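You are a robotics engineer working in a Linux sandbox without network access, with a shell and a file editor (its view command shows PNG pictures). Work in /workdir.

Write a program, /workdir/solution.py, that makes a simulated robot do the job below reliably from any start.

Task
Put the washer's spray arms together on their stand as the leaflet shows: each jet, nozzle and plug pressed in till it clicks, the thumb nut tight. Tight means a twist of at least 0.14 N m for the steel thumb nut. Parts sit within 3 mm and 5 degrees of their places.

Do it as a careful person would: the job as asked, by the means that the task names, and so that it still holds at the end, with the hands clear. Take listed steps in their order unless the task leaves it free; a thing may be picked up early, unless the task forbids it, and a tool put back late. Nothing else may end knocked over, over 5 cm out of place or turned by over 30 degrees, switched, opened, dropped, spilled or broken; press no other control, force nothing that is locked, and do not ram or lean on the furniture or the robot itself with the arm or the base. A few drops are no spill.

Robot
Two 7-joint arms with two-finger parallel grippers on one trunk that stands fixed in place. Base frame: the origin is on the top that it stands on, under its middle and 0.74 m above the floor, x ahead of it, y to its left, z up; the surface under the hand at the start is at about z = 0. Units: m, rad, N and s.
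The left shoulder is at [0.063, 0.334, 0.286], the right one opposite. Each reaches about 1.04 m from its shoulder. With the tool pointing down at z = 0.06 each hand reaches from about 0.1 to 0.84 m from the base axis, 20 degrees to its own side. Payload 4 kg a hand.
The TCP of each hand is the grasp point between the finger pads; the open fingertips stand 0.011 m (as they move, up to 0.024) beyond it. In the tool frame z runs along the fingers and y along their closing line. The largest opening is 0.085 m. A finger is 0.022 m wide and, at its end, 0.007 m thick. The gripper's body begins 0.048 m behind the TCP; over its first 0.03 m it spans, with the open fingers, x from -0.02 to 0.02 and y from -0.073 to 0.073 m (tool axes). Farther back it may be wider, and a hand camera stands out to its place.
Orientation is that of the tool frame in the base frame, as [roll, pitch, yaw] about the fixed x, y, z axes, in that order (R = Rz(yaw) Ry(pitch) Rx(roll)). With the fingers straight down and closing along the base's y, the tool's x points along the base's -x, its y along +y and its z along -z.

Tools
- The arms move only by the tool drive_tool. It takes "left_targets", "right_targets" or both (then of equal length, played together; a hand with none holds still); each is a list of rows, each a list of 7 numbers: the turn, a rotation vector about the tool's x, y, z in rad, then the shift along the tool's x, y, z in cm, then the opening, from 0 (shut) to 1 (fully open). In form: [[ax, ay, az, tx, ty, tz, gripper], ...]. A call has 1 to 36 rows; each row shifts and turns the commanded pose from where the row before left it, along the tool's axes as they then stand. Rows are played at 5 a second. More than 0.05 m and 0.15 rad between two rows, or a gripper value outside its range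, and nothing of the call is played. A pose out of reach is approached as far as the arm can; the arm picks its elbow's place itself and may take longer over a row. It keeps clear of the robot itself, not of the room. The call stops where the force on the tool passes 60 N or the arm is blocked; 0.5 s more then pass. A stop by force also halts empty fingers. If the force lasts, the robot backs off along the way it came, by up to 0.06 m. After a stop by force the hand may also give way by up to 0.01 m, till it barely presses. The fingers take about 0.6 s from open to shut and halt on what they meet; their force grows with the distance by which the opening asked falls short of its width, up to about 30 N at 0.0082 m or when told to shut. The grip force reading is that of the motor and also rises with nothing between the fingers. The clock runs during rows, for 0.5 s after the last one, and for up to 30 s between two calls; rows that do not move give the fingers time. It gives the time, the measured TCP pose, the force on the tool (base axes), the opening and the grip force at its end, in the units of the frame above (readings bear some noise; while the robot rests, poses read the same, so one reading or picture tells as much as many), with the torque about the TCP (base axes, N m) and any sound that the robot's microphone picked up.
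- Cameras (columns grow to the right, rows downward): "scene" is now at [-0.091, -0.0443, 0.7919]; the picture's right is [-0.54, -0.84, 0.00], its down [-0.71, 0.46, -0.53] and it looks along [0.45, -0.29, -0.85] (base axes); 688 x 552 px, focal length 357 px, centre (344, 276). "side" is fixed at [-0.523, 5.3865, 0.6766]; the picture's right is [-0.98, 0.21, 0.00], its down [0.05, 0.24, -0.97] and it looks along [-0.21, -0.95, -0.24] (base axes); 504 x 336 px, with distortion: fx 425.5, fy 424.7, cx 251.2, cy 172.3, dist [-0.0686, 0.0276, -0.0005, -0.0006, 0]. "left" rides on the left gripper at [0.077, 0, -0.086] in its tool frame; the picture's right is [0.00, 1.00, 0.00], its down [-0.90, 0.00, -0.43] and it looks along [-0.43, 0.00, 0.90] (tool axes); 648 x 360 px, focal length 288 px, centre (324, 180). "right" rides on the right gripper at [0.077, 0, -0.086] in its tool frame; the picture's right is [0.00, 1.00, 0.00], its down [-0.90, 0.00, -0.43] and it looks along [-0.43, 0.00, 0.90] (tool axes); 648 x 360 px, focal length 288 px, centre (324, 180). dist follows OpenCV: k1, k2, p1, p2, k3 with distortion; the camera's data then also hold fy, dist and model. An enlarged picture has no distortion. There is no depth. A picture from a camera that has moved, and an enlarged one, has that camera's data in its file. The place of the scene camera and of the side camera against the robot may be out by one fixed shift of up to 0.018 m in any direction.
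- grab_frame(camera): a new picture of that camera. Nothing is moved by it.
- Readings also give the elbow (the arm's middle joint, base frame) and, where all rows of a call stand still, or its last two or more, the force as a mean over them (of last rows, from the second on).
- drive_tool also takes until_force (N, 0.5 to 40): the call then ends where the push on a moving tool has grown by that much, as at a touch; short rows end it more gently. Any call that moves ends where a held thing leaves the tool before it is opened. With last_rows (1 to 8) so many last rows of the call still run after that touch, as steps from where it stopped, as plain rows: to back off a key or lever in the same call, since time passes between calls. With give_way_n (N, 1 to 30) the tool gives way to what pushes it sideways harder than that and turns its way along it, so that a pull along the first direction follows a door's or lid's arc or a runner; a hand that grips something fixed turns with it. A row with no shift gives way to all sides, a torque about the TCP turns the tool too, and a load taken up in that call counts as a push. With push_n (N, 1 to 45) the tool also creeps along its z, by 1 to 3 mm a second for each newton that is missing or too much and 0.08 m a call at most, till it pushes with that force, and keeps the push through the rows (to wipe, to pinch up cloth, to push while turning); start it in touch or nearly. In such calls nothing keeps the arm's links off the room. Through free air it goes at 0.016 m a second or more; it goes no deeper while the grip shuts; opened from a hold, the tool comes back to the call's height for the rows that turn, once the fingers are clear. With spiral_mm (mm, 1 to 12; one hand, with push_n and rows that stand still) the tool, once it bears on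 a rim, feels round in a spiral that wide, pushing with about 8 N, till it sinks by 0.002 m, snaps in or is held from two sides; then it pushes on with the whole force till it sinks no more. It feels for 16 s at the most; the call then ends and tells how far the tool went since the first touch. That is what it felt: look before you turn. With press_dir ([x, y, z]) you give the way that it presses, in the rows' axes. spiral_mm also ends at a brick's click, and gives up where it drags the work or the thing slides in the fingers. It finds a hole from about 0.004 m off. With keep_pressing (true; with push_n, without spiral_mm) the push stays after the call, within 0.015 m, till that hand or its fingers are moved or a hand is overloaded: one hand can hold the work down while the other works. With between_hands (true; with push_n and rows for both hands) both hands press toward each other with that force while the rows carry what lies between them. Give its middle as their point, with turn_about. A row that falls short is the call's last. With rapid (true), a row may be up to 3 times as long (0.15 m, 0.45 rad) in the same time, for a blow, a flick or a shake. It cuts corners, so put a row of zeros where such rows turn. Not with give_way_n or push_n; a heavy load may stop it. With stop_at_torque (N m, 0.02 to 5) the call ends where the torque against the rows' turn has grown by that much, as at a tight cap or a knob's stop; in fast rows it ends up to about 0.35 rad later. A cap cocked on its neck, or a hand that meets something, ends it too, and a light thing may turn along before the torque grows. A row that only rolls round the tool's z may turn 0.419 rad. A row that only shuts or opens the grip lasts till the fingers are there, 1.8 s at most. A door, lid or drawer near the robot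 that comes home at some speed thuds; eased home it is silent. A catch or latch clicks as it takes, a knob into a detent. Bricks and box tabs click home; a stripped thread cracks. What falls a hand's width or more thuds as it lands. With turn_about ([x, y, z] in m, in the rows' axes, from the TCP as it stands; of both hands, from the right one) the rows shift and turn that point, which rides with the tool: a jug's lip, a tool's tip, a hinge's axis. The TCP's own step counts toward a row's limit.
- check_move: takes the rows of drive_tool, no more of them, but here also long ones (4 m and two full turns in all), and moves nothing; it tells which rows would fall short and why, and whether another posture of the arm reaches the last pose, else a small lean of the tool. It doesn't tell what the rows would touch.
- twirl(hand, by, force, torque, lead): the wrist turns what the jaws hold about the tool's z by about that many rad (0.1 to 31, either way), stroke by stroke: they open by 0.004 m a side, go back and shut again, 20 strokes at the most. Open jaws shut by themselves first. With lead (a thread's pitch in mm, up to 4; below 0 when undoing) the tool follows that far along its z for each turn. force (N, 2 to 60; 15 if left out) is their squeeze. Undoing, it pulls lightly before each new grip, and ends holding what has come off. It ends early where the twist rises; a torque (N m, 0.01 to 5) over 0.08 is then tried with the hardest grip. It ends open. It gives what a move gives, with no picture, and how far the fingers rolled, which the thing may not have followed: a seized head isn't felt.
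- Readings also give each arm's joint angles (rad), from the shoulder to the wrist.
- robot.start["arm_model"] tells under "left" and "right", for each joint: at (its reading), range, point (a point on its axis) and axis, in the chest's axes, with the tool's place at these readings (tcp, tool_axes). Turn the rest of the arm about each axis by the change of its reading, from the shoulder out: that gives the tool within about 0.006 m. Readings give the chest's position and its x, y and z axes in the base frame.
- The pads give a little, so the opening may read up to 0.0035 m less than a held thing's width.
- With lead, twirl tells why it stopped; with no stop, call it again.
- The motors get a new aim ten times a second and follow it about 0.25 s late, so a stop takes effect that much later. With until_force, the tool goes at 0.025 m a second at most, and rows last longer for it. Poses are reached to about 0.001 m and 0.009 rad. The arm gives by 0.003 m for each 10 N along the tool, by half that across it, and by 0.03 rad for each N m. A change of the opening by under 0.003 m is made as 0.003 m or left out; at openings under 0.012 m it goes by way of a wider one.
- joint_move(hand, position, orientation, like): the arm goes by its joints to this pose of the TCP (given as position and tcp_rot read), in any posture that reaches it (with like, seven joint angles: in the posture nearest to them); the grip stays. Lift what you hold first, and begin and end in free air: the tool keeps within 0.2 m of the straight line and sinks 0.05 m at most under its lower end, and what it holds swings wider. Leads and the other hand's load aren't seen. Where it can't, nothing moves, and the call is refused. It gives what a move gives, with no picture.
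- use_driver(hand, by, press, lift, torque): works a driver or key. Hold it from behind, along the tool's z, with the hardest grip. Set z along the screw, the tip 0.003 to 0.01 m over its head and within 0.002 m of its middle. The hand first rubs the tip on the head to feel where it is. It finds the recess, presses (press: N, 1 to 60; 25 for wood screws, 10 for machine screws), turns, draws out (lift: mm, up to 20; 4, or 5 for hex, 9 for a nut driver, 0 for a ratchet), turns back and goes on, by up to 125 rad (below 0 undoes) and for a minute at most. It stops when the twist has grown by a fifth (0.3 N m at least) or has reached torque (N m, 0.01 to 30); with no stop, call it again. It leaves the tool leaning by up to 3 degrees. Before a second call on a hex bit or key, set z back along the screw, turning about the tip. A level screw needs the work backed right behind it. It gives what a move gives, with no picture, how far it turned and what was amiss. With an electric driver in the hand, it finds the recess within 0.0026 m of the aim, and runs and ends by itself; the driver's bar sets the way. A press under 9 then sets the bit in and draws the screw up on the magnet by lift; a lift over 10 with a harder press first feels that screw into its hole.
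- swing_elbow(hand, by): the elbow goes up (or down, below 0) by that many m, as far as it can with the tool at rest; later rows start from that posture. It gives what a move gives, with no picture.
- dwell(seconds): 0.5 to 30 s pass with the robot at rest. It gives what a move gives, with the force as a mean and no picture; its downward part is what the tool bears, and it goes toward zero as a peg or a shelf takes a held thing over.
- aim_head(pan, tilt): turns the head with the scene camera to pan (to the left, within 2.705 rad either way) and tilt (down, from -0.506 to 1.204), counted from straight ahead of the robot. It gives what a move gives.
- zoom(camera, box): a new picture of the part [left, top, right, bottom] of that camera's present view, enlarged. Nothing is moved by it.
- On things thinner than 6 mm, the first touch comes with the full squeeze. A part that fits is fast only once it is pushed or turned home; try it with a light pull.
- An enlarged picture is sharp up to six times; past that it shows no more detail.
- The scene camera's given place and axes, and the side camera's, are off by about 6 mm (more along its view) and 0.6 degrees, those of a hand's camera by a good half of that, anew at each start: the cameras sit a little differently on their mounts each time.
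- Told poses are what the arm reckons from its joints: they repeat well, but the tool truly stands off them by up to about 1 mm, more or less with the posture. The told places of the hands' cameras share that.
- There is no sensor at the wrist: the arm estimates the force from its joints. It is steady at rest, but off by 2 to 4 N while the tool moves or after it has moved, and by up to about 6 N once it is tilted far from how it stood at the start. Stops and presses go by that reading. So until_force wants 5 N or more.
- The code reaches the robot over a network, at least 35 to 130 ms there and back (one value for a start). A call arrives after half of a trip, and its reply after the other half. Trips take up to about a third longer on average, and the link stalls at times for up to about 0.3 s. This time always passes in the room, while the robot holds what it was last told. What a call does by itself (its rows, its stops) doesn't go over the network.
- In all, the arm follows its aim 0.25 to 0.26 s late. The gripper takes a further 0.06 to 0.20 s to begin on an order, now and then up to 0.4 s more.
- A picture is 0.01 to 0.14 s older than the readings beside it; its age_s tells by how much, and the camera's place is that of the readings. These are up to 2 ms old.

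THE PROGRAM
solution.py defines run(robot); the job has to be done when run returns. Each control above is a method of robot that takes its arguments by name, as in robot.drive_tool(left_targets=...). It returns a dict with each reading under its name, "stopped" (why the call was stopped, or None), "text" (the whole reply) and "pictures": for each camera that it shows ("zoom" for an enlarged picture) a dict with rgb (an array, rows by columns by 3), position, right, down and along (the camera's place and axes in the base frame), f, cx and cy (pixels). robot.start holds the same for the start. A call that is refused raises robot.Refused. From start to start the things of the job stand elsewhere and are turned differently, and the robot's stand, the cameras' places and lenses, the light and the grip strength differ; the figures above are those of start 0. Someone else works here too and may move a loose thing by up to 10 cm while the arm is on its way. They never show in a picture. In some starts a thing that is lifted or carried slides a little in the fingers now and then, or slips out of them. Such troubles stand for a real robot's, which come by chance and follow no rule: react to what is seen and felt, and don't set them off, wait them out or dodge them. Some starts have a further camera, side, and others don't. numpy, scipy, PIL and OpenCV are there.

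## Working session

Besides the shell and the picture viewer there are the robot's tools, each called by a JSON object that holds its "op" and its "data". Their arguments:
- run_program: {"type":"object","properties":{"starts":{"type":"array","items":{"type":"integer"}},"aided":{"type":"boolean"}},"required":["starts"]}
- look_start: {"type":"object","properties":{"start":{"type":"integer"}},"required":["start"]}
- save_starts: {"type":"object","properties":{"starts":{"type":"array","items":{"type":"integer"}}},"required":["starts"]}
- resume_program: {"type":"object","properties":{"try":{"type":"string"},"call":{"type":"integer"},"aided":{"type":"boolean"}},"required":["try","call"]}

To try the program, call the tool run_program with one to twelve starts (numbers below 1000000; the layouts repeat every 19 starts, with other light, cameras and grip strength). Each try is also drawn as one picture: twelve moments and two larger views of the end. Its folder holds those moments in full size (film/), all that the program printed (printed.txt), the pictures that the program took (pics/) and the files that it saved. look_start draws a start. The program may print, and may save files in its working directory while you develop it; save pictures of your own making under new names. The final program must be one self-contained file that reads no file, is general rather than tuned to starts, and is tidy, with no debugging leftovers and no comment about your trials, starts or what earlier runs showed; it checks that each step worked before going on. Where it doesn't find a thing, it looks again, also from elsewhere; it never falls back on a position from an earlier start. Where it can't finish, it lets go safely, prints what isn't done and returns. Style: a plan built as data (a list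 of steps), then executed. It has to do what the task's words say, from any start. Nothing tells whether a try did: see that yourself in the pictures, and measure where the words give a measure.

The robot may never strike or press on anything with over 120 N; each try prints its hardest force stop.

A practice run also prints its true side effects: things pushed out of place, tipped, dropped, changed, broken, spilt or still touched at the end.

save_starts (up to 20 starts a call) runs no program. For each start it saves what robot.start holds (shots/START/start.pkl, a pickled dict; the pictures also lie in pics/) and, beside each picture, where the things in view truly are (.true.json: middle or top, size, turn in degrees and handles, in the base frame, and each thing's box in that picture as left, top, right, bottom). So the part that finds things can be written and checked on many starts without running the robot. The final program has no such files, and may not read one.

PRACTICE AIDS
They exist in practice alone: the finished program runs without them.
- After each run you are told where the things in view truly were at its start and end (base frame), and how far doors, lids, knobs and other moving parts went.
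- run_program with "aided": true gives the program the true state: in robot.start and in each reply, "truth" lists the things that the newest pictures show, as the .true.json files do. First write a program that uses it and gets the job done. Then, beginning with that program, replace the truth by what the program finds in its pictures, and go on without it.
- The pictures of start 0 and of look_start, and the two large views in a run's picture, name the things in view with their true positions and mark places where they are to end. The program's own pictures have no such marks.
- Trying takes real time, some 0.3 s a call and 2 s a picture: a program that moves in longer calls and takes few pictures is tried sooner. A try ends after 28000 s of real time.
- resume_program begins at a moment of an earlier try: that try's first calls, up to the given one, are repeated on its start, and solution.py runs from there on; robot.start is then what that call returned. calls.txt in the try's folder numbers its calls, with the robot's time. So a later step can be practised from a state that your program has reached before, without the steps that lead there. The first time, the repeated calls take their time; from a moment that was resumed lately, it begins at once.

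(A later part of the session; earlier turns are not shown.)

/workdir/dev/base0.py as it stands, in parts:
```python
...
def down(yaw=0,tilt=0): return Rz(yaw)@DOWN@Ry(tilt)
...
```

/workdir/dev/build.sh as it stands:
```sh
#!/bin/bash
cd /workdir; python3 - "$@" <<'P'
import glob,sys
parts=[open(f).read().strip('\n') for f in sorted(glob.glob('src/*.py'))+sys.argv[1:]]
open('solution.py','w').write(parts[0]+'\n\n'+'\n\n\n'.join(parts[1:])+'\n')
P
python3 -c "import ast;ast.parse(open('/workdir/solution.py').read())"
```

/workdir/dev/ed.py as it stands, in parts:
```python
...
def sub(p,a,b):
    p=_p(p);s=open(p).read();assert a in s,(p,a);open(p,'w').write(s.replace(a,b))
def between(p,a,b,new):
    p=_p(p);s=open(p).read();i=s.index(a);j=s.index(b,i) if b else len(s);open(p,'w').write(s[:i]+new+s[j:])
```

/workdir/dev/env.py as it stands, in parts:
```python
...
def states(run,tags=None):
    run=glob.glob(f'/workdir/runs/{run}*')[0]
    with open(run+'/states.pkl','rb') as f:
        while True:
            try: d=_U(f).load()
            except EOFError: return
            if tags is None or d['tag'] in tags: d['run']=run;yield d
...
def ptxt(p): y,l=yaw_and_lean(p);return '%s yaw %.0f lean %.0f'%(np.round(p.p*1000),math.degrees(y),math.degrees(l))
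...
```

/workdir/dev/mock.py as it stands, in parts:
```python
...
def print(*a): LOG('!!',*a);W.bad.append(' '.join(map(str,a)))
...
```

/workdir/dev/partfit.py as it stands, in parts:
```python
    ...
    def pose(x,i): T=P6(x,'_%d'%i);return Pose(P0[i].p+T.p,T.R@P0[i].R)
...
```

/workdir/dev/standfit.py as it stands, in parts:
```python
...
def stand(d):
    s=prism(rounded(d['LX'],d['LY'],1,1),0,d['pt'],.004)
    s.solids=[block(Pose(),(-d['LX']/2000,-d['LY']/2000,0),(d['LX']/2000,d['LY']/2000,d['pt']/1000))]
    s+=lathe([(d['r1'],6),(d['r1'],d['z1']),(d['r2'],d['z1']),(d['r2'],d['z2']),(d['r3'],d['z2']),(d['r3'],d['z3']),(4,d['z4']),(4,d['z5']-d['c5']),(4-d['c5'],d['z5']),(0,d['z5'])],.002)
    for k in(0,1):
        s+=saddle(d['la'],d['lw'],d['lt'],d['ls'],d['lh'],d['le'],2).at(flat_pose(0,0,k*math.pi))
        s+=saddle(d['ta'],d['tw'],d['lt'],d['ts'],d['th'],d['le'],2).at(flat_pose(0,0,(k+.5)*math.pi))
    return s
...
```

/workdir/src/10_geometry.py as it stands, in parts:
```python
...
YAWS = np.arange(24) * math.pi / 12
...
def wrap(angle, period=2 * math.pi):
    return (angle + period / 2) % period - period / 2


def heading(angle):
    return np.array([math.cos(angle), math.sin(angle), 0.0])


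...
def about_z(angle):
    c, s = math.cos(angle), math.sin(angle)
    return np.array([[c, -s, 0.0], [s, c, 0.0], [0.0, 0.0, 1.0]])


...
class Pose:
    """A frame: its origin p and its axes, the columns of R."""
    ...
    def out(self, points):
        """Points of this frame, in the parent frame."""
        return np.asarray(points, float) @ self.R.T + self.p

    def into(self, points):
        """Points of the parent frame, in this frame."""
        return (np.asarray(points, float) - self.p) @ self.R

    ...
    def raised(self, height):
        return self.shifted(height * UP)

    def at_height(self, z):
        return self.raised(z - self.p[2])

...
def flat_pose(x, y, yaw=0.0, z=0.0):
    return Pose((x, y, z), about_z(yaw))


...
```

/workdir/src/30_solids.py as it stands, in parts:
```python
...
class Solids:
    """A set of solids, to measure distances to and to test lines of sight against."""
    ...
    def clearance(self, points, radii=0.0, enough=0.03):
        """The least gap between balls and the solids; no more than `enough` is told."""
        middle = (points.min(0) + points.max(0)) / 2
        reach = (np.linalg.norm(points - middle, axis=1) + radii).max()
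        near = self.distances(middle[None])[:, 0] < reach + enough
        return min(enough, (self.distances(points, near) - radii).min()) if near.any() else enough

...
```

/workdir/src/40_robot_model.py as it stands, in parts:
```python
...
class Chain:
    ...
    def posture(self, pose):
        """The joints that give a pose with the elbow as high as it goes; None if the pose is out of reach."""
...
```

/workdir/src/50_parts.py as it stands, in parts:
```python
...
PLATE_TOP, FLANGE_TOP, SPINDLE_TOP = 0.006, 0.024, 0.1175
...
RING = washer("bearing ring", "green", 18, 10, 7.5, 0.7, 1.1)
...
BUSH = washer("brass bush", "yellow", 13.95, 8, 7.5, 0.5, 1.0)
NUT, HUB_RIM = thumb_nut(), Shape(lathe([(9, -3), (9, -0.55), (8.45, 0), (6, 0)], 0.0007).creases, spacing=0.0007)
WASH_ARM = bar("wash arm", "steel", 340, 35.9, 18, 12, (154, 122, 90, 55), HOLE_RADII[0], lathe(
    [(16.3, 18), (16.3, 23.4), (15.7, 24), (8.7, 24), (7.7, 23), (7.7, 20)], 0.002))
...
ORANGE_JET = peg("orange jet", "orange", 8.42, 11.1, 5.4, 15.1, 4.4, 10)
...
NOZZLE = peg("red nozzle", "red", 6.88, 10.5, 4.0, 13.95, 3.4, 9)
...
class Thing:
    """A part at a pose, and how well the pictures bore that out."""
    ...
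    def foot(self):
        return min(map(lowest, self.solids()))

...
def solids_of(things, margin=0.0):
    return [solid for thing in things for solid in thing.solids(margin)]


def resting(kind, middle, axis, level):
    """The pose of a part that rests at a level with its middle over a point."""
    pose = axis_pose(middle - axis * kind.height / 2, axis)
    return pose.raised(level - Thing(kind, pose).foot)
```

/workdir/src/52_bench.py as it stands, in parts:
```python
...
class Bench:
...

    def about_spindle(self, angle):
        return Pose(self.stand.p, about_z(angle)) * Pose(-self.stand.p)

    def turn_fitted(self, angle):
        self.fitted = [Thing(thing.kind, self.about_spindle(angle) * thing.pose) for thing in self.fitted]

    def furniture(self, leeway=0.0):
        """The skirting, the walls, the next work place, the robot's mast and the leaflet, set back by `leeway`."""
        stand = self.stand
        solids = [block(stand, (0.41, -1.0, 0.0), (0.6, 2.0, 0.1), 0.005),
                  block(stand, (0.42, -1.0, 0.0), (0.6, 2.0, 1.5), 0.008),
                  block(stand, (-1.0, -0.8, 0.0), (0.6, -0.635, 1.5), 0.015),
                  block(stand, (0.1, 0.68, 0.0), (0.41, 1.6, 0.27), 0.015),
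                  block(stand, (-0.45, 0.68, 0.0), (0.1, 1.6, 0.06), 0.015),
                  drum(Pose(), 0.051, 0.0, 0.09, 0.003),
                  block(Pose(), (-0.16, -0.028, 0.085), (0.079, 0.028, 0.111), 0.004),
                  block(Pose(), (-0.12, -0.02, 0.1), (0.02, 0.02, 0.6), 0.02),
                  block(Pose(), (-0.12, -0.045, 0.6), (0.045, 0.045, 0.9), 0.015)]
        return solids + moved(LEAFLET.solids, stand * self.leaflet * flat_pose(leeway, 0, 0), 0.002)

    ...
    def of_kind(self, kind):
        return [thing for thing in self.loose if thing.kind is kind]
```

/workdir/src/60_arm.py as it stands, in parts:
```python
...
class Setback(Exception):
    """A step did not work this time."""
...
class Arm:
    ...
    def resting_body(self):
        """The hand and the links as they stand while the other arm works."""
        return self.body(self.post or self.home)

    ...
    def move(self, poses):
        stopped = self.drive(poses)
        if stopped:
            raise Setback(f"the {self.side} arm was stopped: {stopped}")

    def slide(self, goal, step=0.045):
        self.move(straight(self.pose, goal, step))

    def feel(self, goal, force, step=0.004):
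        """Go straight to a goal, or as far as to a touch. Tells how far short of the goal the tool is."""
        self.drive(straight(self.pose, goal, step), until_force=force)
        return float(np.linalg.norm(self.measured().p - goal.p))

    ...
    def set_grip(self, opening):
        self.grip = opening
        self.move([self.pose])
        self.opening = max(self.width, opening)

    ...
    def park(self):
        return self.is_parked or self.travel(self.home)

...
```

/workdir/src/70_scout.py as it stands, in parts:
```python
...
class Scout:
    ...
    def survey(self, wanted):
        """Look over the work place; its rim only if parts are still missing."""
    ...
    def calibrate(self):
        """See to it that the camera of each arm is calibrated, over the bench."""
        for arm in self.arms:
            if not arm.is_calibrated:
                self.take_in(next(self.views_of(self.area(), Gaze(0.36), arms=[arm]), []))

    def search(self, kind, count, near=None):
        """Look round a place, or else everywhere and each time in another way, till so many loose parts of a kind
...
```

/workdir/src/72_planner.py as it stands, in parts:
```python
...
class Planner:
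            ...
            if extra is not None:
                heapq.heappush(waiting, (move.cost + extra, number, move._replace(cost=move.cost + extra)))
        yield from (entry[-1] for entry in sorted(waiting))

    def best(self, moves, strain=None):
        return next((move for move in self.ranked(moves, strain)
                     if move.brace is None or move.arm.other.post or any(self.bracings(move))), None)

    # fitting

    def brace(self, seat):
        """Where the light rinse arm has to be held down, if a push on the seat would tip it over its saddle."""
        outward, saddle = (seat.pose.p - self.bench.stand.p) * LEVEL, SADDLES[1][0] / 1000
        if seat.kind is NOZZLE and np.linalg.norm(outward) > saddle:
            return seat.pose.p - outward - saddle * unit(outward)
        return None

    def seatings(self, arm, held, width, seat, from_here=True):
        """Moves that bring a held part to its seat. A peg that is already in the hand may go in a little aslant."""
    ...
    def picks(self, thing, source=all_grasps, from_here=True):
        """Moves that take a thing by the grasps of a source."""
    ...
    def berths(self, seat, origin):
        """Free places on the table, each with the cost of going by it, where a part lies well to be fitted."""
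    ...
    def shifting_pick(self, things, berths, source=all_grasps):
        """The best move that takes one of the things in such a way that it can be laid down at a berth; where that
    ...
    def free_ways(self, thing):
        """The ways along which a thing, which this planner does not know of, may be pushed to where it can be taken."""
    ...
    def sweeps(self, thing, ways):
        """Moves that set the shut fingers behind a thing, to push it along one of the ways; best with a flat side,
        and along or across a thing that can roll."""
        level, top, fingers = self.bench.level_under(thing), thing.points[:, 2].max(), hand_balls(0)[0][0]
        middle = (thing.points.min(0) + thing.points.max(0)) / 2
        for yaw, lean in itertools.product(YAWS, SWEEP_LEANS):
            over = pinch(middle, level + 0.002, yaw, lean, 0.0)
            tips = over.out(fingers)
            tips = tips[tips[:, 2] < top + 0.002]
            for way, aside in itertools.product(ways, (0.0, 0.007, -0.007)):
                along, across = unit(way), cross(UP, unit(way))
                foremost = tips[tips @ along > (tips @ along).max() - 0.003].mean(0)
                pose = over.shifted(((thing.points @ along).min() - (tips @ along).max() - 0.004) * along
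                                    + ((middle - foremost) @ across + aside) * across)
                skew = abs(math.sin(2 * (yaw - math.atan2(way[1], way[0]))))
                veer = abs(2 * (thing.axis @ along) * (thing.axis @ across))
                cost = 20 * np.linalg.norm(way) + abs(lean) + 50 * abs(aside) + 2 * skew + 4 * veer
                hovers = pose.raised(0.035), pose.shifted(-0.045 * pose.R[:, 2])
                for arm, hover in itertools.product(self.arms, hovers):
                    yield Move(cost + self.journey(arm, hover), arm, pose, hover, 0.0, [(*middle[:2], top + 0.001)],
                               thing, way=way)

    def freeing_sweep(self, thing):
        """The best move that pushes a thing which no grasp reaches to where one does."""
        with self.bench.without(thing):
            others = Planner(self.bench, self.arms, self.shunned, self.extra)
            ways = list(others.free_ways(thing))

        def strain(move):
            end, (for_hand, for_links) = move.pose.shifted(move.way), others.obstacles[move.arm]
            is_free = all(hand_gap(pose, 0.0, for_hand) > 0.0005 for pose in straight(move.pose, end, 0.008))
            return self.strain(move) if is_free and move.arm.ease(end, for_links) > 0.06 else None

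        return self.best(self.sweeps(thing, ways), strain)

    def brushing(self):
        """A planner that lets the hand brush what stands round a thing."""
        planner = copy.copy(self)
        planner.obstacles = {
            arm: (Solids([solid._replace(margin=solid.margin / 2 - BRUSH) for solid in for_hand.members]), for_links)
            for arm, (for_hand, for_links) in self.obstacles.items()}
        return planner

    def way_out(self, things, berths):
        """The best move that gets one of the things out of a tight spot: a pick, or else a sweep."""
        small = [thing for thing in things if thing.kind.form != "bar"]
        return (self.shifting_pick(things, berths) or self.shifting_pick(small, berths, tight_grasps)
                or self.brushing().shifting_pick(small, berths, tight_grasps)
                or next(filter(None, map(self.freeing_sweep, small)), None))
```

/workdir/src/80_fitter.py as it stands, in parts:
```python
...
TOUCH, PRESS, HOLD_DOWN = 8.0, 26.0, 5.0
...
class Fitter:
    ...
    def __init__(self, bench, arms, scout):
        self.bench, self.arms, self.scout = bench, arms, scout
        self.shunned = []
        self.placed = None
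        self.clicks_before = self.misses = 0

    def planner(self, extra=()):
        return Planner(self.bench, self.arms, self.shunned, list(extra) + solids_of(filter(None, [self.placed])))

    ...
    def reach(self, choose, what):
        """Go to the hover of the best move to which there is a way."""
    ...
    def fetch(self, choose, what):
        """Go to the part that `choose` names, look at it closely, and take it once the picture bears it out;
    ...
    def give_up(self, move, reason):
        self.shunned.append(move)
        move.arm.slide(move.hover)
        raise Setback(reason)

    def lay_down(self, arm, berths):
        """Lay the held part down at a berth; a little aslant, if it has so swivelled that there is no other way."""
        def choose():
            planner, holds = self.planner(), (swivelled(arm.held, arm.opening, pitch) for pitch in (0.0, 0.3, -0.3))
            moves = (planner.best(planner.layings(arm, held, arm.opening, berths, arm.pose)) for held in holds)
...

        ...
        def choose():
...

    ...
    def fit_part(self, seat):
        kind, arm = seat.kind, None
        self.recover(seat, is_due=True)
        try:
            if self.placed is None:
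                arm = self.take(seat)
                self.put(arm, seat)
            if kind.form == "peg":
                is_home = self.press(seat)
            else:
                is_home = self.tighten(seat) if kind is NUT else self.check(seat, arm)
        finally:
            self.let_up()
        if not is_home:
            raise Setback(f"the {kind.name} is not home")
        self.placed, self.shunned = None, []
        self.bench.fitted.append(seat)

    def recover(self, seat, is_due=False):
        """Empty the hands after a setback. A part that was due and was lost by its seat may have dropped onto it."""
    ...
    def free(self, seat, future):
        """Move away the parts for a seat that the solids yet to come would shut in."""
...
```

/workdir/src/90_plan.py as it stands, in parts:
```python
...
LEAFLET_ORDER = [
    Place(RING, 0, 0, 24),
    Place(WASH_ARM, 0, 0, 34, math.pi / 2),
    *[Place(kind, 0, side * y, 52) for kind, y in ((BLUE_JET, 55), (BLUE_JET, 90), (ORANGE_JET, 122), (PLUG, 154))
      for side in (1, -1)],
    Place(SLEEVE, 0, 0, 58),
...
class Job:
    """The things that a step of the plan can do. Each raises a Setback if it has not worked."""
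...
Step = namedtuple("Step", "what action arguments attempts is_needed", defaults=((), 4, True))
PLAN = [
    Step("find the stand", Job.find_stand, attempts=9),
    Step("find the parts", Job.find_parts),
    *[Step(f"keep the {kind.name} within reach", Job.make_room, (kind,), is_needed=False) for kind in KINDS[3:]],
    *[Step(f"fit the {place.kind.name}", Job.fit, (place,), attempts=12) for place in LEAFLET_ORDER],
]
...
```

```bash
cd /workdir; grep -n "SADDLE\|^STAND\|PLATE\|FLANGE\|SPINDLE_TOP =" src/50_parts.py; sed -n '/^def stand_shape/,/^$/p;/^def bar_/,/^$/p' src/50_parts.py | head -60; grep -n "def bar_grasps" -A22 src/62_grasps.py; grep -n "def all_grasps" -A14 src/62_grasps.py; grep -n "fitted" src/54_detect.py src/74_gauges.py; grep -n "def yaw" -A4 src/10_geometry.py; cat dev/ed.py
```

```text
3:PLATE_TOP, FLANGE_TOP, SPINDLE_TOP = 0.006, 0.024, 0.1175
4:SADDLE_HALF, NUT_HUB = 0.00565, 0.0051
5:PLATE_HALF = np.array([0.104, 0.134])
7:SADDLES = ((106.0, 24.8, 33.7, 43.6, 0.0), (82.8, 18.7, 79.4, 88.8, math.pi / 2))
29:    for *sizes, yaw in SADDLES:
108:STAND, LEAFLET = stand_shape(), leaflet_shape()
def stand_shape():
    shape = prism(rounded(208, 267.5, 1, 1), 0, 6, 0.005)
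    shape.solids = [box((-104, -134, 0), (104, 134, 6))]
    shape += lathe([(24, 6), (24, 10), (20, 10), (20, 24), (7, 24), (7, 102), (4, 106), (4, 116.5), (3, 117.5),
                    (0, 117.5)], 0.002)
    for *sizes, yaw in SADDLES:
        shape += saddle(*sizes, yaw) + saddle(*sizes, yaw + math.pi)
    return shape

30:def bar_grasps(thing, level):
31-    """Grasps across a spray arm, near its middle; the high ones clear the stand's plate."""
32-    kind, width = thing.kind, 2 * thing.kind.radius
33-    offsets = (0.0, 0.01, -0.01, 0.02, -0.02, 0.03, -0.03) + (0.05, -0.05, 0.08, -0.08) * (kind is RINSE_ARM)
34-    lie = drawn_straight(thing, thing.middle, thing.pose.yaw)
35-    for yaw, offset, lean, (high, floor) in itertools.product(
36-            (thing.pose.yaw, thing.pose.yaw + math.pi), offsets, (0.0, 0.2, -0.2, 0.4, -0.4, 0.6),
37-            ((0.0, 0.002), (1.0, PLATE_TOP + 0.002))):
38-        under = thing.pose.at_height(level).out((offset, 0.0, 0.0))
39-        pose = pinch(under + (0.65 * kind.height + high * 0.002) * UP, under[2] + floor, yaw, lean, width)
40-        yield Grasp((45 if kind is WASH_ARM else 20) * abs(offset) + 1.2 * abs(lean) + high, pose, width, lie)
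41-
42-
43-def upright_grasps(thing, level, leans):
44-    width, height = 2 * thing.kind.radius, thing.kind.height - NUT_HUB * thing.is_upturned_nut
45-    floor = level + max(0.0015, height - 0.012)
46-    point = np.array([*thing.middle[:2], (floor + 2 * (level + height)) / 3])
47-    for yaw in YAWS:
48-        lie = drawn_straight(thing, thing.middle, yaw)
49-        yield from (Grasp(abs(lean), pinch(point, floor, yaw, lean, width), width, lie) for lean in leans)
50-
51-
52-def axis_point(thing, level, z):
104:def all_grasps(thing, level):
105-    if thing.kind.form == "bar":
106-        return bar_grasps(thing, level)
107-    if thing.is_lying:
108-        return itertools.chain(lying_grasps(thing, level, LEANS), fitting_grasps(thing, level))
109-    return upright_grasps(thing, level, LEANS + TURNING_LEANS * thing.is_upturned_nut)
110-
111-
112-def tight_grasps(thing, level):
113-    """Grasps for a small thing in a tight spot: in finer steps, and also with the edge of the pads, as long as these
114-    reach past the axis of a thing that they take by its ends."""
115-    sources = (lying_grasps, corner_grasps) if thing.is_lying else (upright_grasps,)
116-    for grasp in itertools.chain(*(source(thing, level, FINE_LEANS) for source in sources)):
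117-        (yaw, lean), is_by_ends = yaw_and_lean(grasp.pose), abs(thing.axis @ grasp.pose.R[:, 1]) > 0.6
118-        for shift in (0.0, 0.004, -0.004, 0.0075, -0.0075):
src/54_detect.py:63:        self.fixed = moved(STAND.solids[1:], bench.stand) + solids_of(bench.fitted)
src/54_detect.py:67:        bars = solids_of(thing for thing in bench.fitted if thing.kind.form == "bar")
src/54_detect.py:68:        hidden = (view.cover(solids_of(thing for thing in bench.fitted if thing.kind.form != "bar") + screens)
src/54_detect.py:179:            bars = [thing for thing in self.bench.loose + self.bench.fitted if thing.kind.form == "bar"]
src/74_gauges.py:33:        last = max(number for number, thing in enumerate(bench.fitted) if thing.kind.form == "bar")
src/74_gauges.py:34:        marks = bench.fitted[last:]
src/74_gauges.py:37:        marks = [thing for thing in bench.fitted if thing.kind.form == "washer"][-1:]
src/74_gauges.py:41:    others = solids_of(thing for thing in bench.fitted + bench.loose if thing not in marks)
src/74_gauges.py:55:    small = solids_of(thing for thing in [peg] + bench.fitted + bench.loose if thing.kind.form != "bar")
src/74_gauges.py:66:    screen = Solids(moved(STAND.solids, bench.stand) + solids_of(bench.fitted + bench.loose))
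108:    def yaw(self):
109-        return math.atan2(self.R[1, 0], self.R[0, 0])
110-
111-
112-def flat_pose(x, y, yaw=0.0, z=0.0):
import os
def _p(p): return p if os.path.exists(p) else '/workdir/src/%s.py'%p
def sub(p,a,b):
    p=_p(p);s=open(p).read();assert a in s,(p,a);open(p,'w').write(s.replace(a,b))
def between(p,a,b,new):
    p=_p(p);s=open(p).read();i=s.index(a);j=s.index(b,i) if b else len(s);open(p,'w').write(s[:i]+new+s[j:])
```

```bash
cd /workdir; python3 - <<'P'
exec(open('dev/ed.py').read())
sub('72_planner','(0.0, 0.007, -0.007)):','(0.0, 0.007, -0.007, 0.012, -0.012)):')
between('52_bench','    def about_spindle','    def furniture','''    def about_spindle(self, angle):
        return Pose(self.stand.p, about_z(angle)) * Pose(-self.stand.p)

    def slewed(self, angle):
        """The fitted parts as they stand once they are turned on about the spindle."""
        return [Thing(thing.kind, self.about_spindle(angle) * thing.pose) for thing in self.fitted]

''')
sub('72_planner','''    def brushing(self):''','''    def slewing(self, angle):
        """The best move that takes the fitted wash arm so that it can be turned about the spindle by an angle."""
        bench, later, turned = self.bench, copy.copy(self.bench), self.bench.about_spindle(angle)
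        later.fitted, others = bench.slewed(angle), Solids(bench.furniture() + solids_of(bench.loose) + self.feet)
        bar = next(thing for thing in bench.fitted if thing.kind is WASH_ARM)
        if any(others.clearance(bench.about_spindle(a).out(bar.points)) < 0 for a in np.linspace(0, angle, 9)[1:]):
            return None
        obstacles = {}
        for arm in self.arms:
            arm.bench = later
            obstacles[arm], arm.bench = arm.obstacles(arm.other.resting_body()), bench

        def strain(move):
            end, chain = move._replace(pose=turned * move.pose, hover=turned * move.hover), move.arm.chain
            costs = [self.strain(move), self.strain(end, obstacles[move.arm])]
            if None in costs or np.abs(chain.posture(end.pose) - chain.posture(move.pose)).max() > 1.5:
                return None
            return sum(costs)

        return self.best((move._replace(watch=()) for move in self.picks(bar)), strain)

    def brushing(self):''')
P
cat > /tmp/d20.py <<'P'
exec(open('dev/env.py').read())
for run in ('057_start49','057_start54','057_start50','057_start51'):
    S=[d for d in states(run,('step',))]
    for d in S:
        if d['seat'] is not None and d['seat'].kind is ORANGE_JET and len(d['fitter'].bench.fitted)>5: break
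    f=d['fitter'];b=f.bench
    for a in f.arms: a.bench=b
    f.shunned=[]
    for ang in (0.8,-0.8,1.0,-1.0):
        t=time.time();m=f.planner().slewing(ang)
        print(run,len(b.fitted),ang,'%.1fs'%(time.time()-t),m and (m.arm.side,ptxt(m.pose),round(m.cost,2),np.round(b.stand.into(m.pose.p),3)))
f=[d for d in states('057_start49',('step',))][-1]['fitter'];b=f.bench
for a in f.arms: a.bench=b
print([a.foot.pose.p for a in f.arms], b.stand.p)
seat=Thing(NOZZLE,b.stand*flat_pose(0.106,0,0,0.096));b.fitted=[x for x in b.fitted if x.kind not in (BUSH,NUT,NOZZLE)]
for ang in YAWS[::3]:
    th=Thing(NOZZLE,resting(NOZZLE,np.array([0.081,-0.279,0]),heading(ang),0.0));b.loose=[th];f.shunned=[]
    P=f.planner();t=time.time();m=P.way_out([th],P.berths(seat,th.middle))
    print(round(ang,2),'%.1fs'%(time.time()-t),'clear %.3f'%Solids(P.feet).clearance(th.points),m and (m.arm.side,ptxt(m.pose),m.way))
P
dev/build.sh; timeout 170 python3 /tmp/d20.py
```

```text
(no output)
```

```bash
cd /workdir; ls -d tries/05[5-9]* 2>/dev/null | head -50; grep -n "def states" -A16 dev/env.py; (timeout 25 python3 -u -X faulthandler -c "
import faulthandler;faulthandler.dump_traceback_later(20)
exec(open('/tmp/d20.py').read())" 2>&1 | tail -30)
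```

```text
51:def states(run,tags=None):
52-    run=glob.glob(f'/workdir/runs/{run}*')[0]
53-    with open(run+'/states.pkl','rb') as f:
54-        while True:
55-            try: d=_U(f).load()
56-            except EOFError: return
57-            if tags is None or d['tag'] in tags: d['run']=run;yield d
58-def view_of(d):
59-    v=d['view'];rgb=np.array(Image.open(zooms(d['run'])[getattr(v,'pic',d['pic'])]))
60-    return View(dict(rgb=rgb,f=v.f,cx=v.centre[0]+.5,cy=v.centre[1]+.5),v.eye,v.screen)
61-def zooms(run): return sorted(glob.glob(glob.glob(run if run[0]=='/' else f'/workdir/runs/{run}*')[0]+'/pics/*_zoom.png'),key=lambda f:int(f.split('/')[-1].split('_')[0]))
62-def mocked(name):
63-    with open('/tmp/mock/%s.pkl'%name,'rb') as f:
64-        while True:
65-            try: yield _U(f).load()
66-            except EOFError: return
67-def why(P,move):
057_start49 6 0.8 0.3s ('left', '[375. -17.  61.] yaw -90 lean -23', np.float64(1.17), array([ 0.   , -0.017,  0.061]))
057_start49 6 -0.8 0.3s ('left', '[375. -17.  61.] yaw -90 lean -23', np.float64(1.17), array([ 0.   , -0.017,  0.061]))
057_start49 6 1.0 0.3s ('left', '[375. -17.  61.] yaw -90 lean -23', np.float64(1.17), array([ 0.   , -0.017,  0.061]))
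057_start49 6 -1.0 0.3s ('left', '[375. -17.  61.] yaw -90 lean -23', np.float64(1.17), array([ 0.   , -0.017,  0.061]))
057_start54 6 0.8 0.5s ('left', '[ 373. -174.   61.] yaw -90 lean -11', np.float64(1.41), array([ 0.   , -0.023,  0.061]))
057_start54 6 -0.8 0.6s ('left', '[ 373. -174.   61.] yaw -90 lean -11', np.float64(1.41), array([ 0.   , -0.023,  0.061]))
057_start54 6 1.0 0.5s ('left', '[ 373. -174.   61.] yaw -90 lean -11', np.float64(1.41), array([ 0.   , -0.023,  0.061]))
057_start54 6 -1.0 0.6s ('left', '[ 373. -174.   61.] yaw -90 lean -11', np.float64(1.41), array([ 0.   , -0.023,  0.061]))
057_start50 6 0.8 0.4s ('left', '[ 324. -116.   61.] yaw -90 lean -23', np.float64(1.29), array([-0.   , -0.017,  0.061]))
057_start50 6 -0.8 0.4s ('left', '[ 324. -116.   61.] yaw -90 lean -23', np.float64(1.27), array([-0.   , -0.017,  0.061]))
057_start50 6 1.0 0.4s ('left', '[ 324. -116.   61.] yaw -90 lean -23', np.float64(1.27), array([-0.   , -0.017,  0.061]))
057_start50 6 -1.0 0.4s ('left', '[ 324. -116.   61.] yaw -90 lean -23', np.float64(1.27), array([-0.   , -0.017,  0.061]))
057_start51 6 0.8 1.1s ('right', '[ 375. -267.   61.] yaw -90 lean -23', np.float64(1.57), array([-0.   , -0.017,  0.061]))
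057_start51 6 -0.8 0.4s ('right', '[ 375. -234.   61.] yaw 90 lean -23', np.float64(1.28), array([0.   , 0.017, 0.061]))
057_start51 6 1.0 0.9s ('right', '[ 375. -267.   61.] yaw -90 lean -23', np.float64(1.57), array([-0.   , -0.017,  0.061]))
057_start51 6 -1.0 0.3s ('right', '[ 375. -234.   61.] yaw 90 lean -23', np.float64(1.28), array([0.   , 0.017, 0.061]))
[array([0.06 , 0.33 , 0.173]), array([ 0.06 , -0.33 ,  0.173])] [ 0.375 -0.     0.   ]
Timeout (0:00:20)!
Thread 0x00007fa45e4a7780 (most recent call first):
  File "/workdir/src/10_geometry.py", line 62 in about_y
  File "/workdir/src/40_robot_model.py", line 99 in posture
  File "/workdir/src/60_arm.py", line 129 in ease
  File "/workdir/src/72_planner.py", line 68 in strain
  File "/workdir/src/72_planner.py", line 88 in ranked
  File "/workdir/src/72_planner.py", line 229 in shifting_pick
  File "/workdir/src/72_planner.py", line 319 in way_out
  File "<string>", line 18 in <module>
  File "<string>", line 3 in <module>
```

```bash
cd /workdir; python3 - <<'P'
exec(open('dev/ed.py').read())
sub('80_fitter','''        self.clicks_before = self.misses = 0
''','''        self.clicks_before = self.misses = self.searches = 0
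        self.in_place = None  # the fitted parts as they belong, while the wash arm is turned aside
''')
sub('80_fitter','''                self.shunned = []
                self.scout.search(kind, len(bench.of_kind(kind)) + 1)
''','''                self.shunned, self.searches = [], self.searches + 1
                self.scout.search(kind, len(bench.of_kind(kind)) + 1)
                if self.searches % 3 == 0 and choose() is None:
                    self.uncover(seat)
''')
sub('80_fitter','''    # fitting

    def sight''','''    def slew(self, angle):
        """Lift the fitted wash arm out of its saddles, and turn it about the spindle. Tells whether it is down."""
        bench = self.bench
        move = self.reach(lambda: self.planner().slewing(angle), "turn the wash arm")
        arm, lifted = move.arm, move.pose.raised(0.013)
        if arm.feel(move.pose, TOUCH) > 0.004:
            self.give_up(move, "the fingers met something by the wash arm")
        arm.set_grip(0.0)
        try:
            arm.slide(lifted, 0.005)
            arm.move([bench.about_spindle(part) * lifted for part in np.linspace(0.0, angle, 13)[1:]])
            return any(arm.feel(bench.about_spindle(angle + more) * move.pose, TOUCH) < 0.003
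                       for more in (0.0, 0.015, -0.015))
        finally:
            bench.fitted = bench.slewed(Pose(R=arm.pose.R @ move.pose.R.T).yaw)
            arm.set_grip(move.opening)
            arm.slide(arm.pose.at_height(move.hover.p[2]))

    def slew_back(self):
        if self.in_place is not None:
            if not self.slew(wrap(self.in_place[0].pose.yaw - self.bench.fitted[0].pose.yaw)):
                raise Setback("the wash arm does not sink into its saddles")
            self.bench.fitted, self.in_place = self.in_place, None

    def uncover(self, seat):
        """Turn the wash arm aside, as long as it is the only spray arm on the stand, and get a part from under it."""
        bench, kind = self.bench, seat.kind
        if [thing.kind for thing in bench.fitted if thing.kind.form == "bar"] != [WASH_ARM]:
            return
        angles = [angle for angle in (0.9, -0.9, 0.6, -0.6) if self.planner().slewing(angle)]
        if not angles:
            return
        self.in_place, future = bench.fitted, solids_of(bench.fitted)
        self.slew(angles[self.searches // 3 % 2 % len(angles)])
        self.scout.search(kind, len(bench.of_kind(kind)) + 1, bench.stand.p)
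        self.free(seat, future)
        self.slew_back()

    # fitting

    def sight''')
sub('80_fitter','''        self.recover(seat, is_due=True)
        try:''','''        self.recover(seat, is_due=self.in_place is None)
        self.slew_back()
        try:''')
sub('80_fitter','''        self.placed, self.shunned = None, []
        self.bench.fitted.append(seat)''','''        self.placed, self.shunned, self.searches = None, [], 0
        self.bench.fitted.append(seat)''')
P
cat > dev/exp_under.py <<'P'
# experiment: lay a jet where the wash arm will cover it, forget it, and get it out again
def _hide(job):
    f = job.fitter; b = f.bench; seat = job.seat = next(s for s in job.seats.values() if s.kind is ORANGE_JET)
    f.recover(seat)
    B = [(0.0, Thing(ORANGE_JET, resting(ORANGE_JET, b.stand.out((0, y, PLATE_TOP)), heading(a), PLATE_TOP))) for y in (-0.065, 0.065) for a in YAWS[::2] if abs(math.sin(a)) > 0.8]
    arm = f.fetch(lambda: f.planner().shifting_pick(b.of_kind(ORANGE_JET), B), 'jet')
    f.lay_down(arm, B); b.loose.pop()
def _under(job):
    f = job.fitter; b = f.bench; seat = job.seat = next(s for s in job.seats.values() if s.kind is ORANGE_JET)
    f.recover(seat); f.slew_back()
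    f.uncover(seat); print('after', [np.round(b.stand.into(t.middle), 3) for t in b.of_kind(ORANGE_JET)])
PLAN[2:] = [Step('hide', _hide, (), 2)] + [Step('fit', Job.fit, (p,), 4) for p in LEAFLET_ORDER[:3]] + [Step('under', _under, (), 2), Step('fit', Job.fit, (LEAFLET_ORDER[6],), 3)]
P
dev/build.sh dev/exp_under.py
sed -i 's/^for run in .*/for run in ():/' /tmp/d20.py; (timeout 400 python3 -u /tmp/d20.py > /tmp/d20.out 2>&1 &) ; grep -n "def resting" -A10 src/*.py
```

```text
src/50_parts.py:175:def resting(kind, middle, axis, level):
src/50_parts.py-176-    """The pose of a part that rests at a level with its middle over a point."""
src/50_parts.py-177-    pose = axis_pose(middle - axis * kind.height / 2, axis)
src/50_parts.py-178-    return pose.raised(level - Thing(kind, pose).foot)
--
src/60_arm.py:114:    def resting_body(self):
src/60_arm.py-115-        """The hand and the links as they stand while the other arm works."""
src/60_arm.py-116-        return self.body(self.post or self.home)
src/60_arm.py-117-
src/60_arm.py-118-    def obstacles(self, other_body, extra=()):
src/60_arm.py-119-        """What the hand, and what the arm's links, have to keep off."""
src/60_arm.py-120-        shared = self.bench.solids() + list(extra) + [self.other.foot] + moved(other_body, Pose(), 0.015)
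src/60_arm.py-121-        return Solids(shared + [self.foot]), Solids(shared)
src/60_arm.py-122-
src/60_arm.py-123-    def router(self, extra=()):
src/60_arm.py-124-        return Router(self.chain, self.opening, self.held, *self.obstacles(self.other.body(), extra))
```

{"op": "run_program", "data": {"starts": [67], "aided": true}}

```text
start 67: the program ran to its end; ended at 375 s after 202 calls; force stops 0; side effects: none; picture: runs/060_start67/film.png
truly, at the start (base frame, m): bearing ring middle [0.42, 0.074, 0.005], turned 164.0 degrees; wide wash arm middle [0.334, 0.15, 0.012], turned 0.0 degrees; spacer sleeve middle [0.296, -0.33, 0.011], turned 79.0 degrees; narrow rinse arm middle [0.026, -0.177, 0.008], turned 92.0 degrees; brass bush middle [0.441, -0.272, 0.004], turned -166.0 degrees; steel thumb nut middle [0.241, -0.284, 0.008], turned -84.0 degrees; red rinse nozzle middle [0.181, -0.141, 0.007], turned -37.0 degrees; red rinse nozzle middle [0.332, -0.132, 0.013], turned -173.0 degrees; red rinse nozzle middle [0.328, -0.571, 0.007], turned 12.0 degrees; red rinse nozzle middle [0.488, -0.406, 0.007], turned 22.0 degrees; blue wash jet middle [0.41, 0.396, 0.009], turned -103.0 degrees; blue wash jet middle [0.335, 0.091, 0.009], turned -64.0 degrees; blue wash jet middle [0.425, 0.345, 0.009], turned 30.0 degrees; blue wash jet middle [0.299, -0.08, 0.014], turned 105.0 degrees; orange wash jet middle [0.16, 0.043, 0.009], turned 3.0 degrees; orange wash jet middle [0.331, 0.374, 0.009], turned 165.0 degrees
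truly, at the end (base frame, m): bearing ring middle [0.324, -0.099, 0.029], turned 0.0 degrees; wide wash arm middle [0.324, -0.1, 0.046], turned -66.0 degrees; spacer sleeve middle [0.296, -0.33, 0.011], turned 79.0 degrees; narrow rinse arm middle [0.026, -0.177, 0.008], turned 92.0 degrees; brass bush middle [0.441, -0.272, 0.004], turned -166.0 degrees; steel thumb nut middle [0.241, -0.284, 0.008], turned -84.0 degrees; red rinse nozzle middle [0.181, -0.141, 0.007], turned -37.0 degrees; red rinse nozzle middle [0.332, -0.132, 0.013], turned -173.0 degrees; red rinse nozzle middle [0.328, -0.571, 0.007], turned 12.0 degrees; red rinse nozzle middle [0.488, -0.406, 0.007], turned 22.0 degrees; blue wash jet middle [0.41, 0.396, 0.009], turned -103.0 degrees; blue wash jet middle [0.335, 0.091, 0.009], turned -64.0 degrees; blue wash jet middle [0.301, -0.05, 0.055], turned 53.0 degrees; blue wash jet middle [0.299, -0.08, 0.014], turned 105.0 degrees; orange wash jet middle [0.16, 0.043, 0.009], turned 3.0 degrees; orange wash jet middle [0.369, 0.142, 0.009], turned 31.0 degrees
under: the wash arm does not sink into its saddles
under: the fingers met something by the wash arm
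Not done: under; fit
```

```bash
cd /workdir; cat /tmp/d20.out; tail -45 runs/060_start67/calls.txt | cut -c1-260; ls runs/060_start67 runs/060_start67/pics | tail -22; sed -n 10,26p src/50_parts.py
```

```text
[array([0.06 , 0.33 , 0.173]), array([ 0.06 , -0.33 ,  0.173])] [ 0.375 -0.     0.   ]
0.0 27.0s clear -0.012 None
0.79 27.9s clear -0.018 None
1.57 32.5s clear -0.018 None
2.36 29.7s clear -0.012 None
3.14 30.2s clear -0.011 None
3.93 12.5s clear -0.011 ('left', '[  89. -262.   26.] yaw -113 lean 47', None)
4.71 10.8s clear -0.011 ('left', '[  87. -261.   26.] yaw -112 lean 47', None)
5.5 29.8s clear -0.011 None
158 282.0 s drive_tool
159 283.7 s drive_tool
160 284.7 s drive_tool
161 285.6 s drive_tool
162 290.3 s joint_move
163 290.4 s zoom
164 290.4 s zoom
165 310.9 s joint_move
166 312.0 s drive_tool
167 316.4 s joint_move
168 320.2 s joint_move
169 321.1 s joint_move
170 321.2 s check_move
171 321.3 s zoom
172 324.7 s drive_tool
173 324.7 s check_move
174 327.1 s drive_tool
175 328.2 s drive_tool
176 329.2 s drive_tool
177 331.8 s joint_move
178 333.9 s joint_move
179 334.0 s check_move
180 336.2 s drive_tool
181 337.1 s drive_tool
182 337.9 s drive_tool
183 339.7 s joint_move
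184 342.1 s joint_move
185 343.3 s drive_tool
186 343.3 s check_move
187 348.5 s drive_tool
188 350.0 s drive_tool
189 351.1 s drive_tool
190 354.1 s drive_tool
191 355.3 s drive_tool
192 356.4 s drive_tool
193 357.6 s drive_tool
194 358.7 s drive_tool
195 359.7 s drive_tool
196 360.8 s drive_tool
197 361.5 s drive_tool
198 361.6 s check_move
199 366.6 s drive_tool
200 367.7 s drive_tool
201 371.6 s joint_move
202 375.3 s joint_move
096_zoom.json
096_zoom.png
108_zoom.json
108_zoom.png
117_zoom.json
117_zoom.png
127_zoom.json
127_zoom.png
139_zoom.json
139_zoom.png
146_zoom.json
146_zoom.png
158_zoom.json
158_zoom.png
164_zoom.json
164_zoom.png
191_zoom.json
191_zoom.png
192_zoom.json
192_zoom.png
200_zoom.json
200_zoom.png
def box(low, high):
    return block(Pose(), np.array(low) / 1000, np.array(high) / 1000)


def saddle(distance, half_width, seat, top, yaw):
    """A fork that holds a spray arm, across the y axis and then turned by `yaw`."""
    ear = [(half_width, top - 2), (half_width - 2, top), (half_width - 3.7, top), (half_width - 5.7, top - 2),
           (half_width - 5.7, seat)]
    shape = prism([(-half_width, 6), (half_width, 6), *ear, *[(-x, y) for x, y in ear[::-1]]], -5.65, 5.65, 0.003)
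    shape.solids = [box((-half_width, 6, -5.65), (half_width, seat, 5.65))] + [
        box((side * half_width, seat, -5.65), (side * (half_width - 5.7), top, 5.65)) for side in (1, -1)]
    return shape.at(flat_pose(0, 0, yaw) * Pose((0.0, distance / 1000, 0.0), turn((math.pi / 2, 0.0, 0.0))))


def stand_shape():
    shape = prism(rounded(208, 267.5, 1, 1), 0, 6, 0.005)
    shape.solids = [box((-104, -134, 0), (104, 134, 6))]
```

View /workdir/runs/060_start67/film.png

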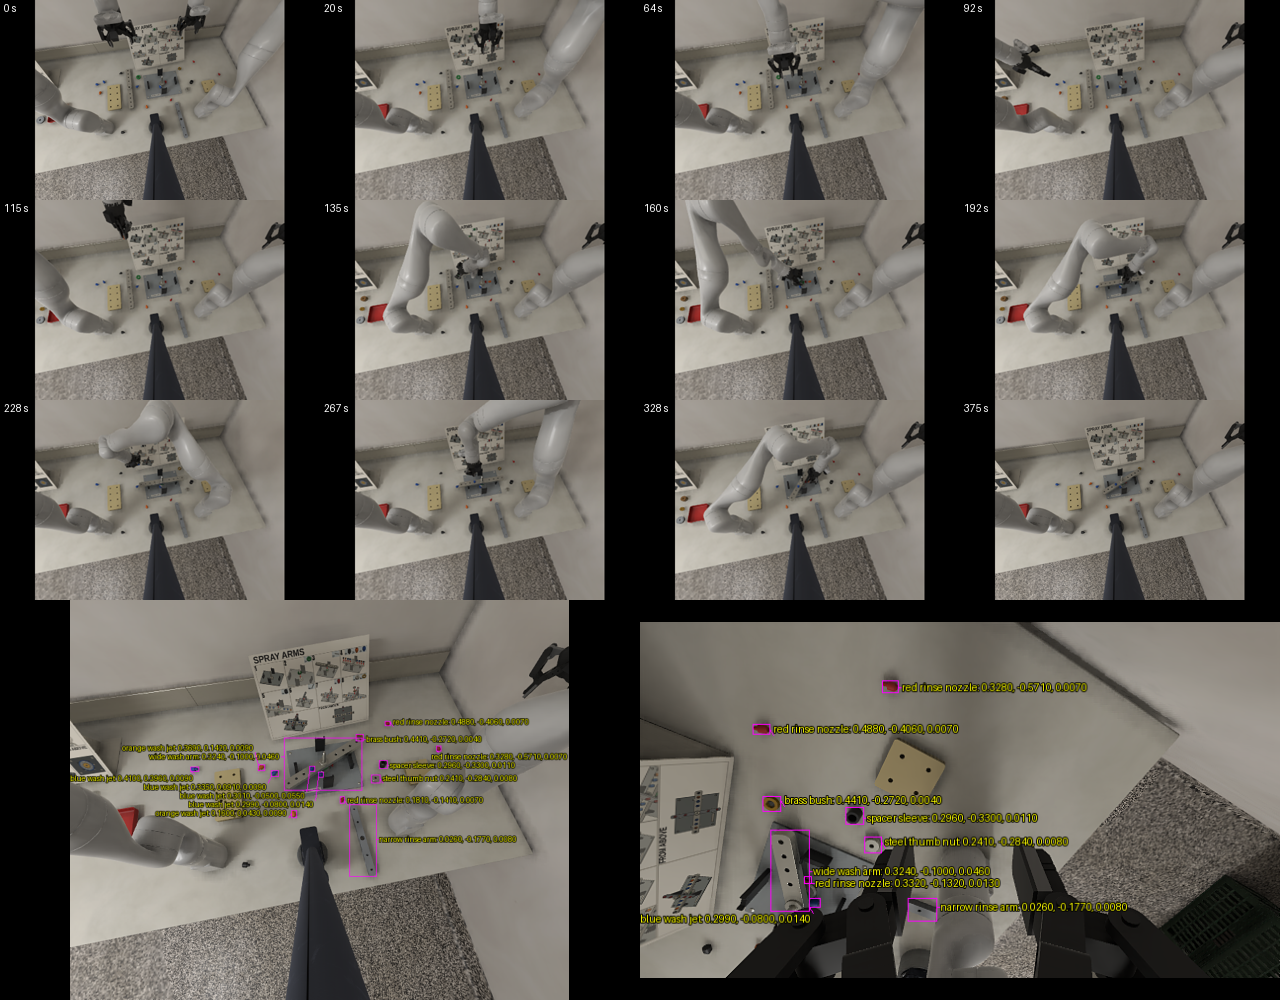

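```bash
cd /workdir; python3 - <<'P'
exec(open('dev/ed.py').read())
sub('80_fitter','move.pose.raised(0.013)','move.pose.raised(0.026)')
sub('80_fitter','''            return any(arm.feel(bench.about_spindle(angle + more) * move.pose, TOUCH) < 0.003
                       for more in (0.0, 0.015, -0.015))
''','''            return any(arm.feel(bench.about_spindle(angle + more) * move.pose, TOUCH) < 0.004
                       for more in (0.0, 0.015, -0.015))
''')
sub('72_planner','(0.0, 0.007, -0.007, 0.012, -0.012)):','(0.0, 0.007, -0.007)):')
sub('72_planner','''    def freeing_sweep(self, thing):''','''    def freeing_sweep(self, thing, may_brush):''')
sub('72_planner','''            ways = list(others.free_ways(thing))
''','''            ways = list(others.free_ways(thing))
        planner, others = (self.brushing(), others.brushing()) if may_brush else (self, others)
''')
sub('72_planner','''            return self.strain(move) if is_free and''','''            return planner.strain(move) if is_free and''')
sub('72_planner','''        return (self.shifting_pick(things, berths) or self.shifting_pick(small, berths, tight_grasps)
                or self.brushing().shifting_pick(small, berths, tight_grasps)
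                or next(filter(None, map(self.freeing_sweep, small)), None))''','''        sweeps = (self.freeing_sweep(thing, may_brush) for may_brush in (False, True) for thing in small)
        return (self.shifting_pick(things, berths) or self.shifting_pick(small, berths, tight_grasps)
                or self.brushing().shifting_pick(small, berths, tight_grasps) or next(filter(None, sweeps), None))''')
P
cat > dev/exp_under2.py <<'P'
# experiment: slew the wash arm both ways and back
def _slew(job, angle):
    f = job.fitter; b = f.bench
    f.in_place = b.fitted
    print('out', f.slew(angle)); f.arms[0].park(); f.slew_back(); print('back')
def _few(job):
    job.scout.survey([RING, WASH_ARM]); job.scout.calibrate()
PLAN[1:] = [Step('parts', _few)] + [Step('fit', Job.fit, (p,), 4) for p in LEAFLET_ORDER[:2]] + [Step('slew', _slew, (a,), 1) for a in (0.9, -0.9)]
P
dev/build.sh dev/exp_under2.py
sed -i 's/for ang in YAWS\[::3\]:/for ang in (0.0,2.36,5.5):/; s/m=P.way_out(\[th\],P.berths(seat,th.middle))/m=P.freeing_sweep(th,True)/; s/np.array(\[0.081,-0.279,0\])/np.array([0.081,-0.277,0])/' /tmp/d20.py; (timeout 100 python3 -u /tmp/d20.py > /tmp/d20.out 2>&1 &)
```

```text
(no output)
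```

{"op": "run_program", "data": {"starts": [67], "aided": true}}

```text
start 67: the program ran to its end; ended at 300 s after 139 calls; force stops 0; side effects: none; picture: runs/061_start67/film.png
truly, at the start (base frame, m): bearing ring middle [0.42, 0.074, 0.005], turned 164.0 degrees; wide wash arm middle [0.334, 0.15, 0.012], turned 0.0 degrees; spacer sleeve middle [0.296, -0.33, 0.011], turned 79.0 degrees; narrow rinse arm middle [0.026, -0.177, 0.008], turned 92.0 degrees; brass bush middle [0.441, -0.272, 0.004], turned -166.0 degrees; steel thumb nut middle [0.241, -0.284, 0.008], turned -84.0 degrees; red rinse nozzle middle [0.181, -0.141, 0.007], turned -37.0 degrees; red rinse nozzle middle [0.332, -0.132, 0.013], turned -173.0 degrees; red rinse nozzle middle [0.328, -0.571, 0.007], turned 12.0 degrees; red rinse nozzle middle [0.488, -0.406, 0.007], turned 22.0 degrees; blue wash jet middle [0.41, 0.396, 0.009], turned -103.0 degrees; blue wash jet middle [0.335, 0.091, 0.009], turned -64.0 degrees; blue wash jet middle [0.425, 0.345, 0.009], turned 30.0 degrees; blue wash jet middle [0.299, -0.08, 0.014], turned 105.0 degrees; orange wash jet middle [0.16, 0.043, 0.009], turned 3.0 degrees; orange wash jet middle [0.331, 0.374, 0.009], turned 165.0 degrees
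truly, at the end (base frame, m): bearing ring middle [0.324, -0.1, 0.029], turned 120.0 degrees; wide wash arm middle [0.325, -0.1, 0.046], turned -90.0 degrees; spacer sleeve middle [0.296, -0.33, 0.011], turned 79.0 degrees; narrow rinse arm middle [0.026, -0.177, 0.008], turned 92.0 degrees; brass bush middle [0.441, -0.272, 0.004], turned -166.0 degrees; steel thumb nut middle [0.241, -0.284, 0.008], turned -84.0 degrees; red rinse nozzle middle [0.181, -0.141, 0.007], turned -37.0 degrees; red rinse nozzle middle [0.332, -0.132, 0.013], turned -173.0 degrees; red rinse nozzle middle [0.328, -0.571, 0.007], turned 12.0 degrees; red rinse nozzle middle [0.488, -0.406, 0.007], turned 22.0 degrees; blue wash jet middle [0.41, 0.396, 0.009], turned -103.0 degrees; blue wash jet middle [0.335, 0.091, 0.009], turned -64.0 degrees; blue wash jet middle [0.425, 0.345, 0.009], turned 30.0 degrees; blue wash jet middle [0.299, -0.08, 0.014], turned 105.0 degrees; orange wash jet middle [0.16, 0.043, 0.009], turned 3.0 degrees; orange wash jet middle [0.331, 0.374, 0.009], turned 165.0 degrees
fit: the left arm was stopped: stopped (left hand): the held thing left the tool; the commanded pose is now the measured one
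the wash arm has slipped from the fingers
out True
back
out True
back
The spray arms are put together.
```

```bash
cd /workdir; cat /tmp/d20.out
```

```text
[array([0.06 , 0.33 , 0.173]), array([ 0.06 , -0.33 ,  0.173])] [ 0.375 -0.     0.   ]
0.0 10.1s clear -0.010 None
2.36 12.3s clear -0.010 None
5.5 11.8s clear -0.009 ('left', '[  65. -248.   27.] yaw 15 lean -41', array([ 0.078, -0.045,  0.   ]))
```

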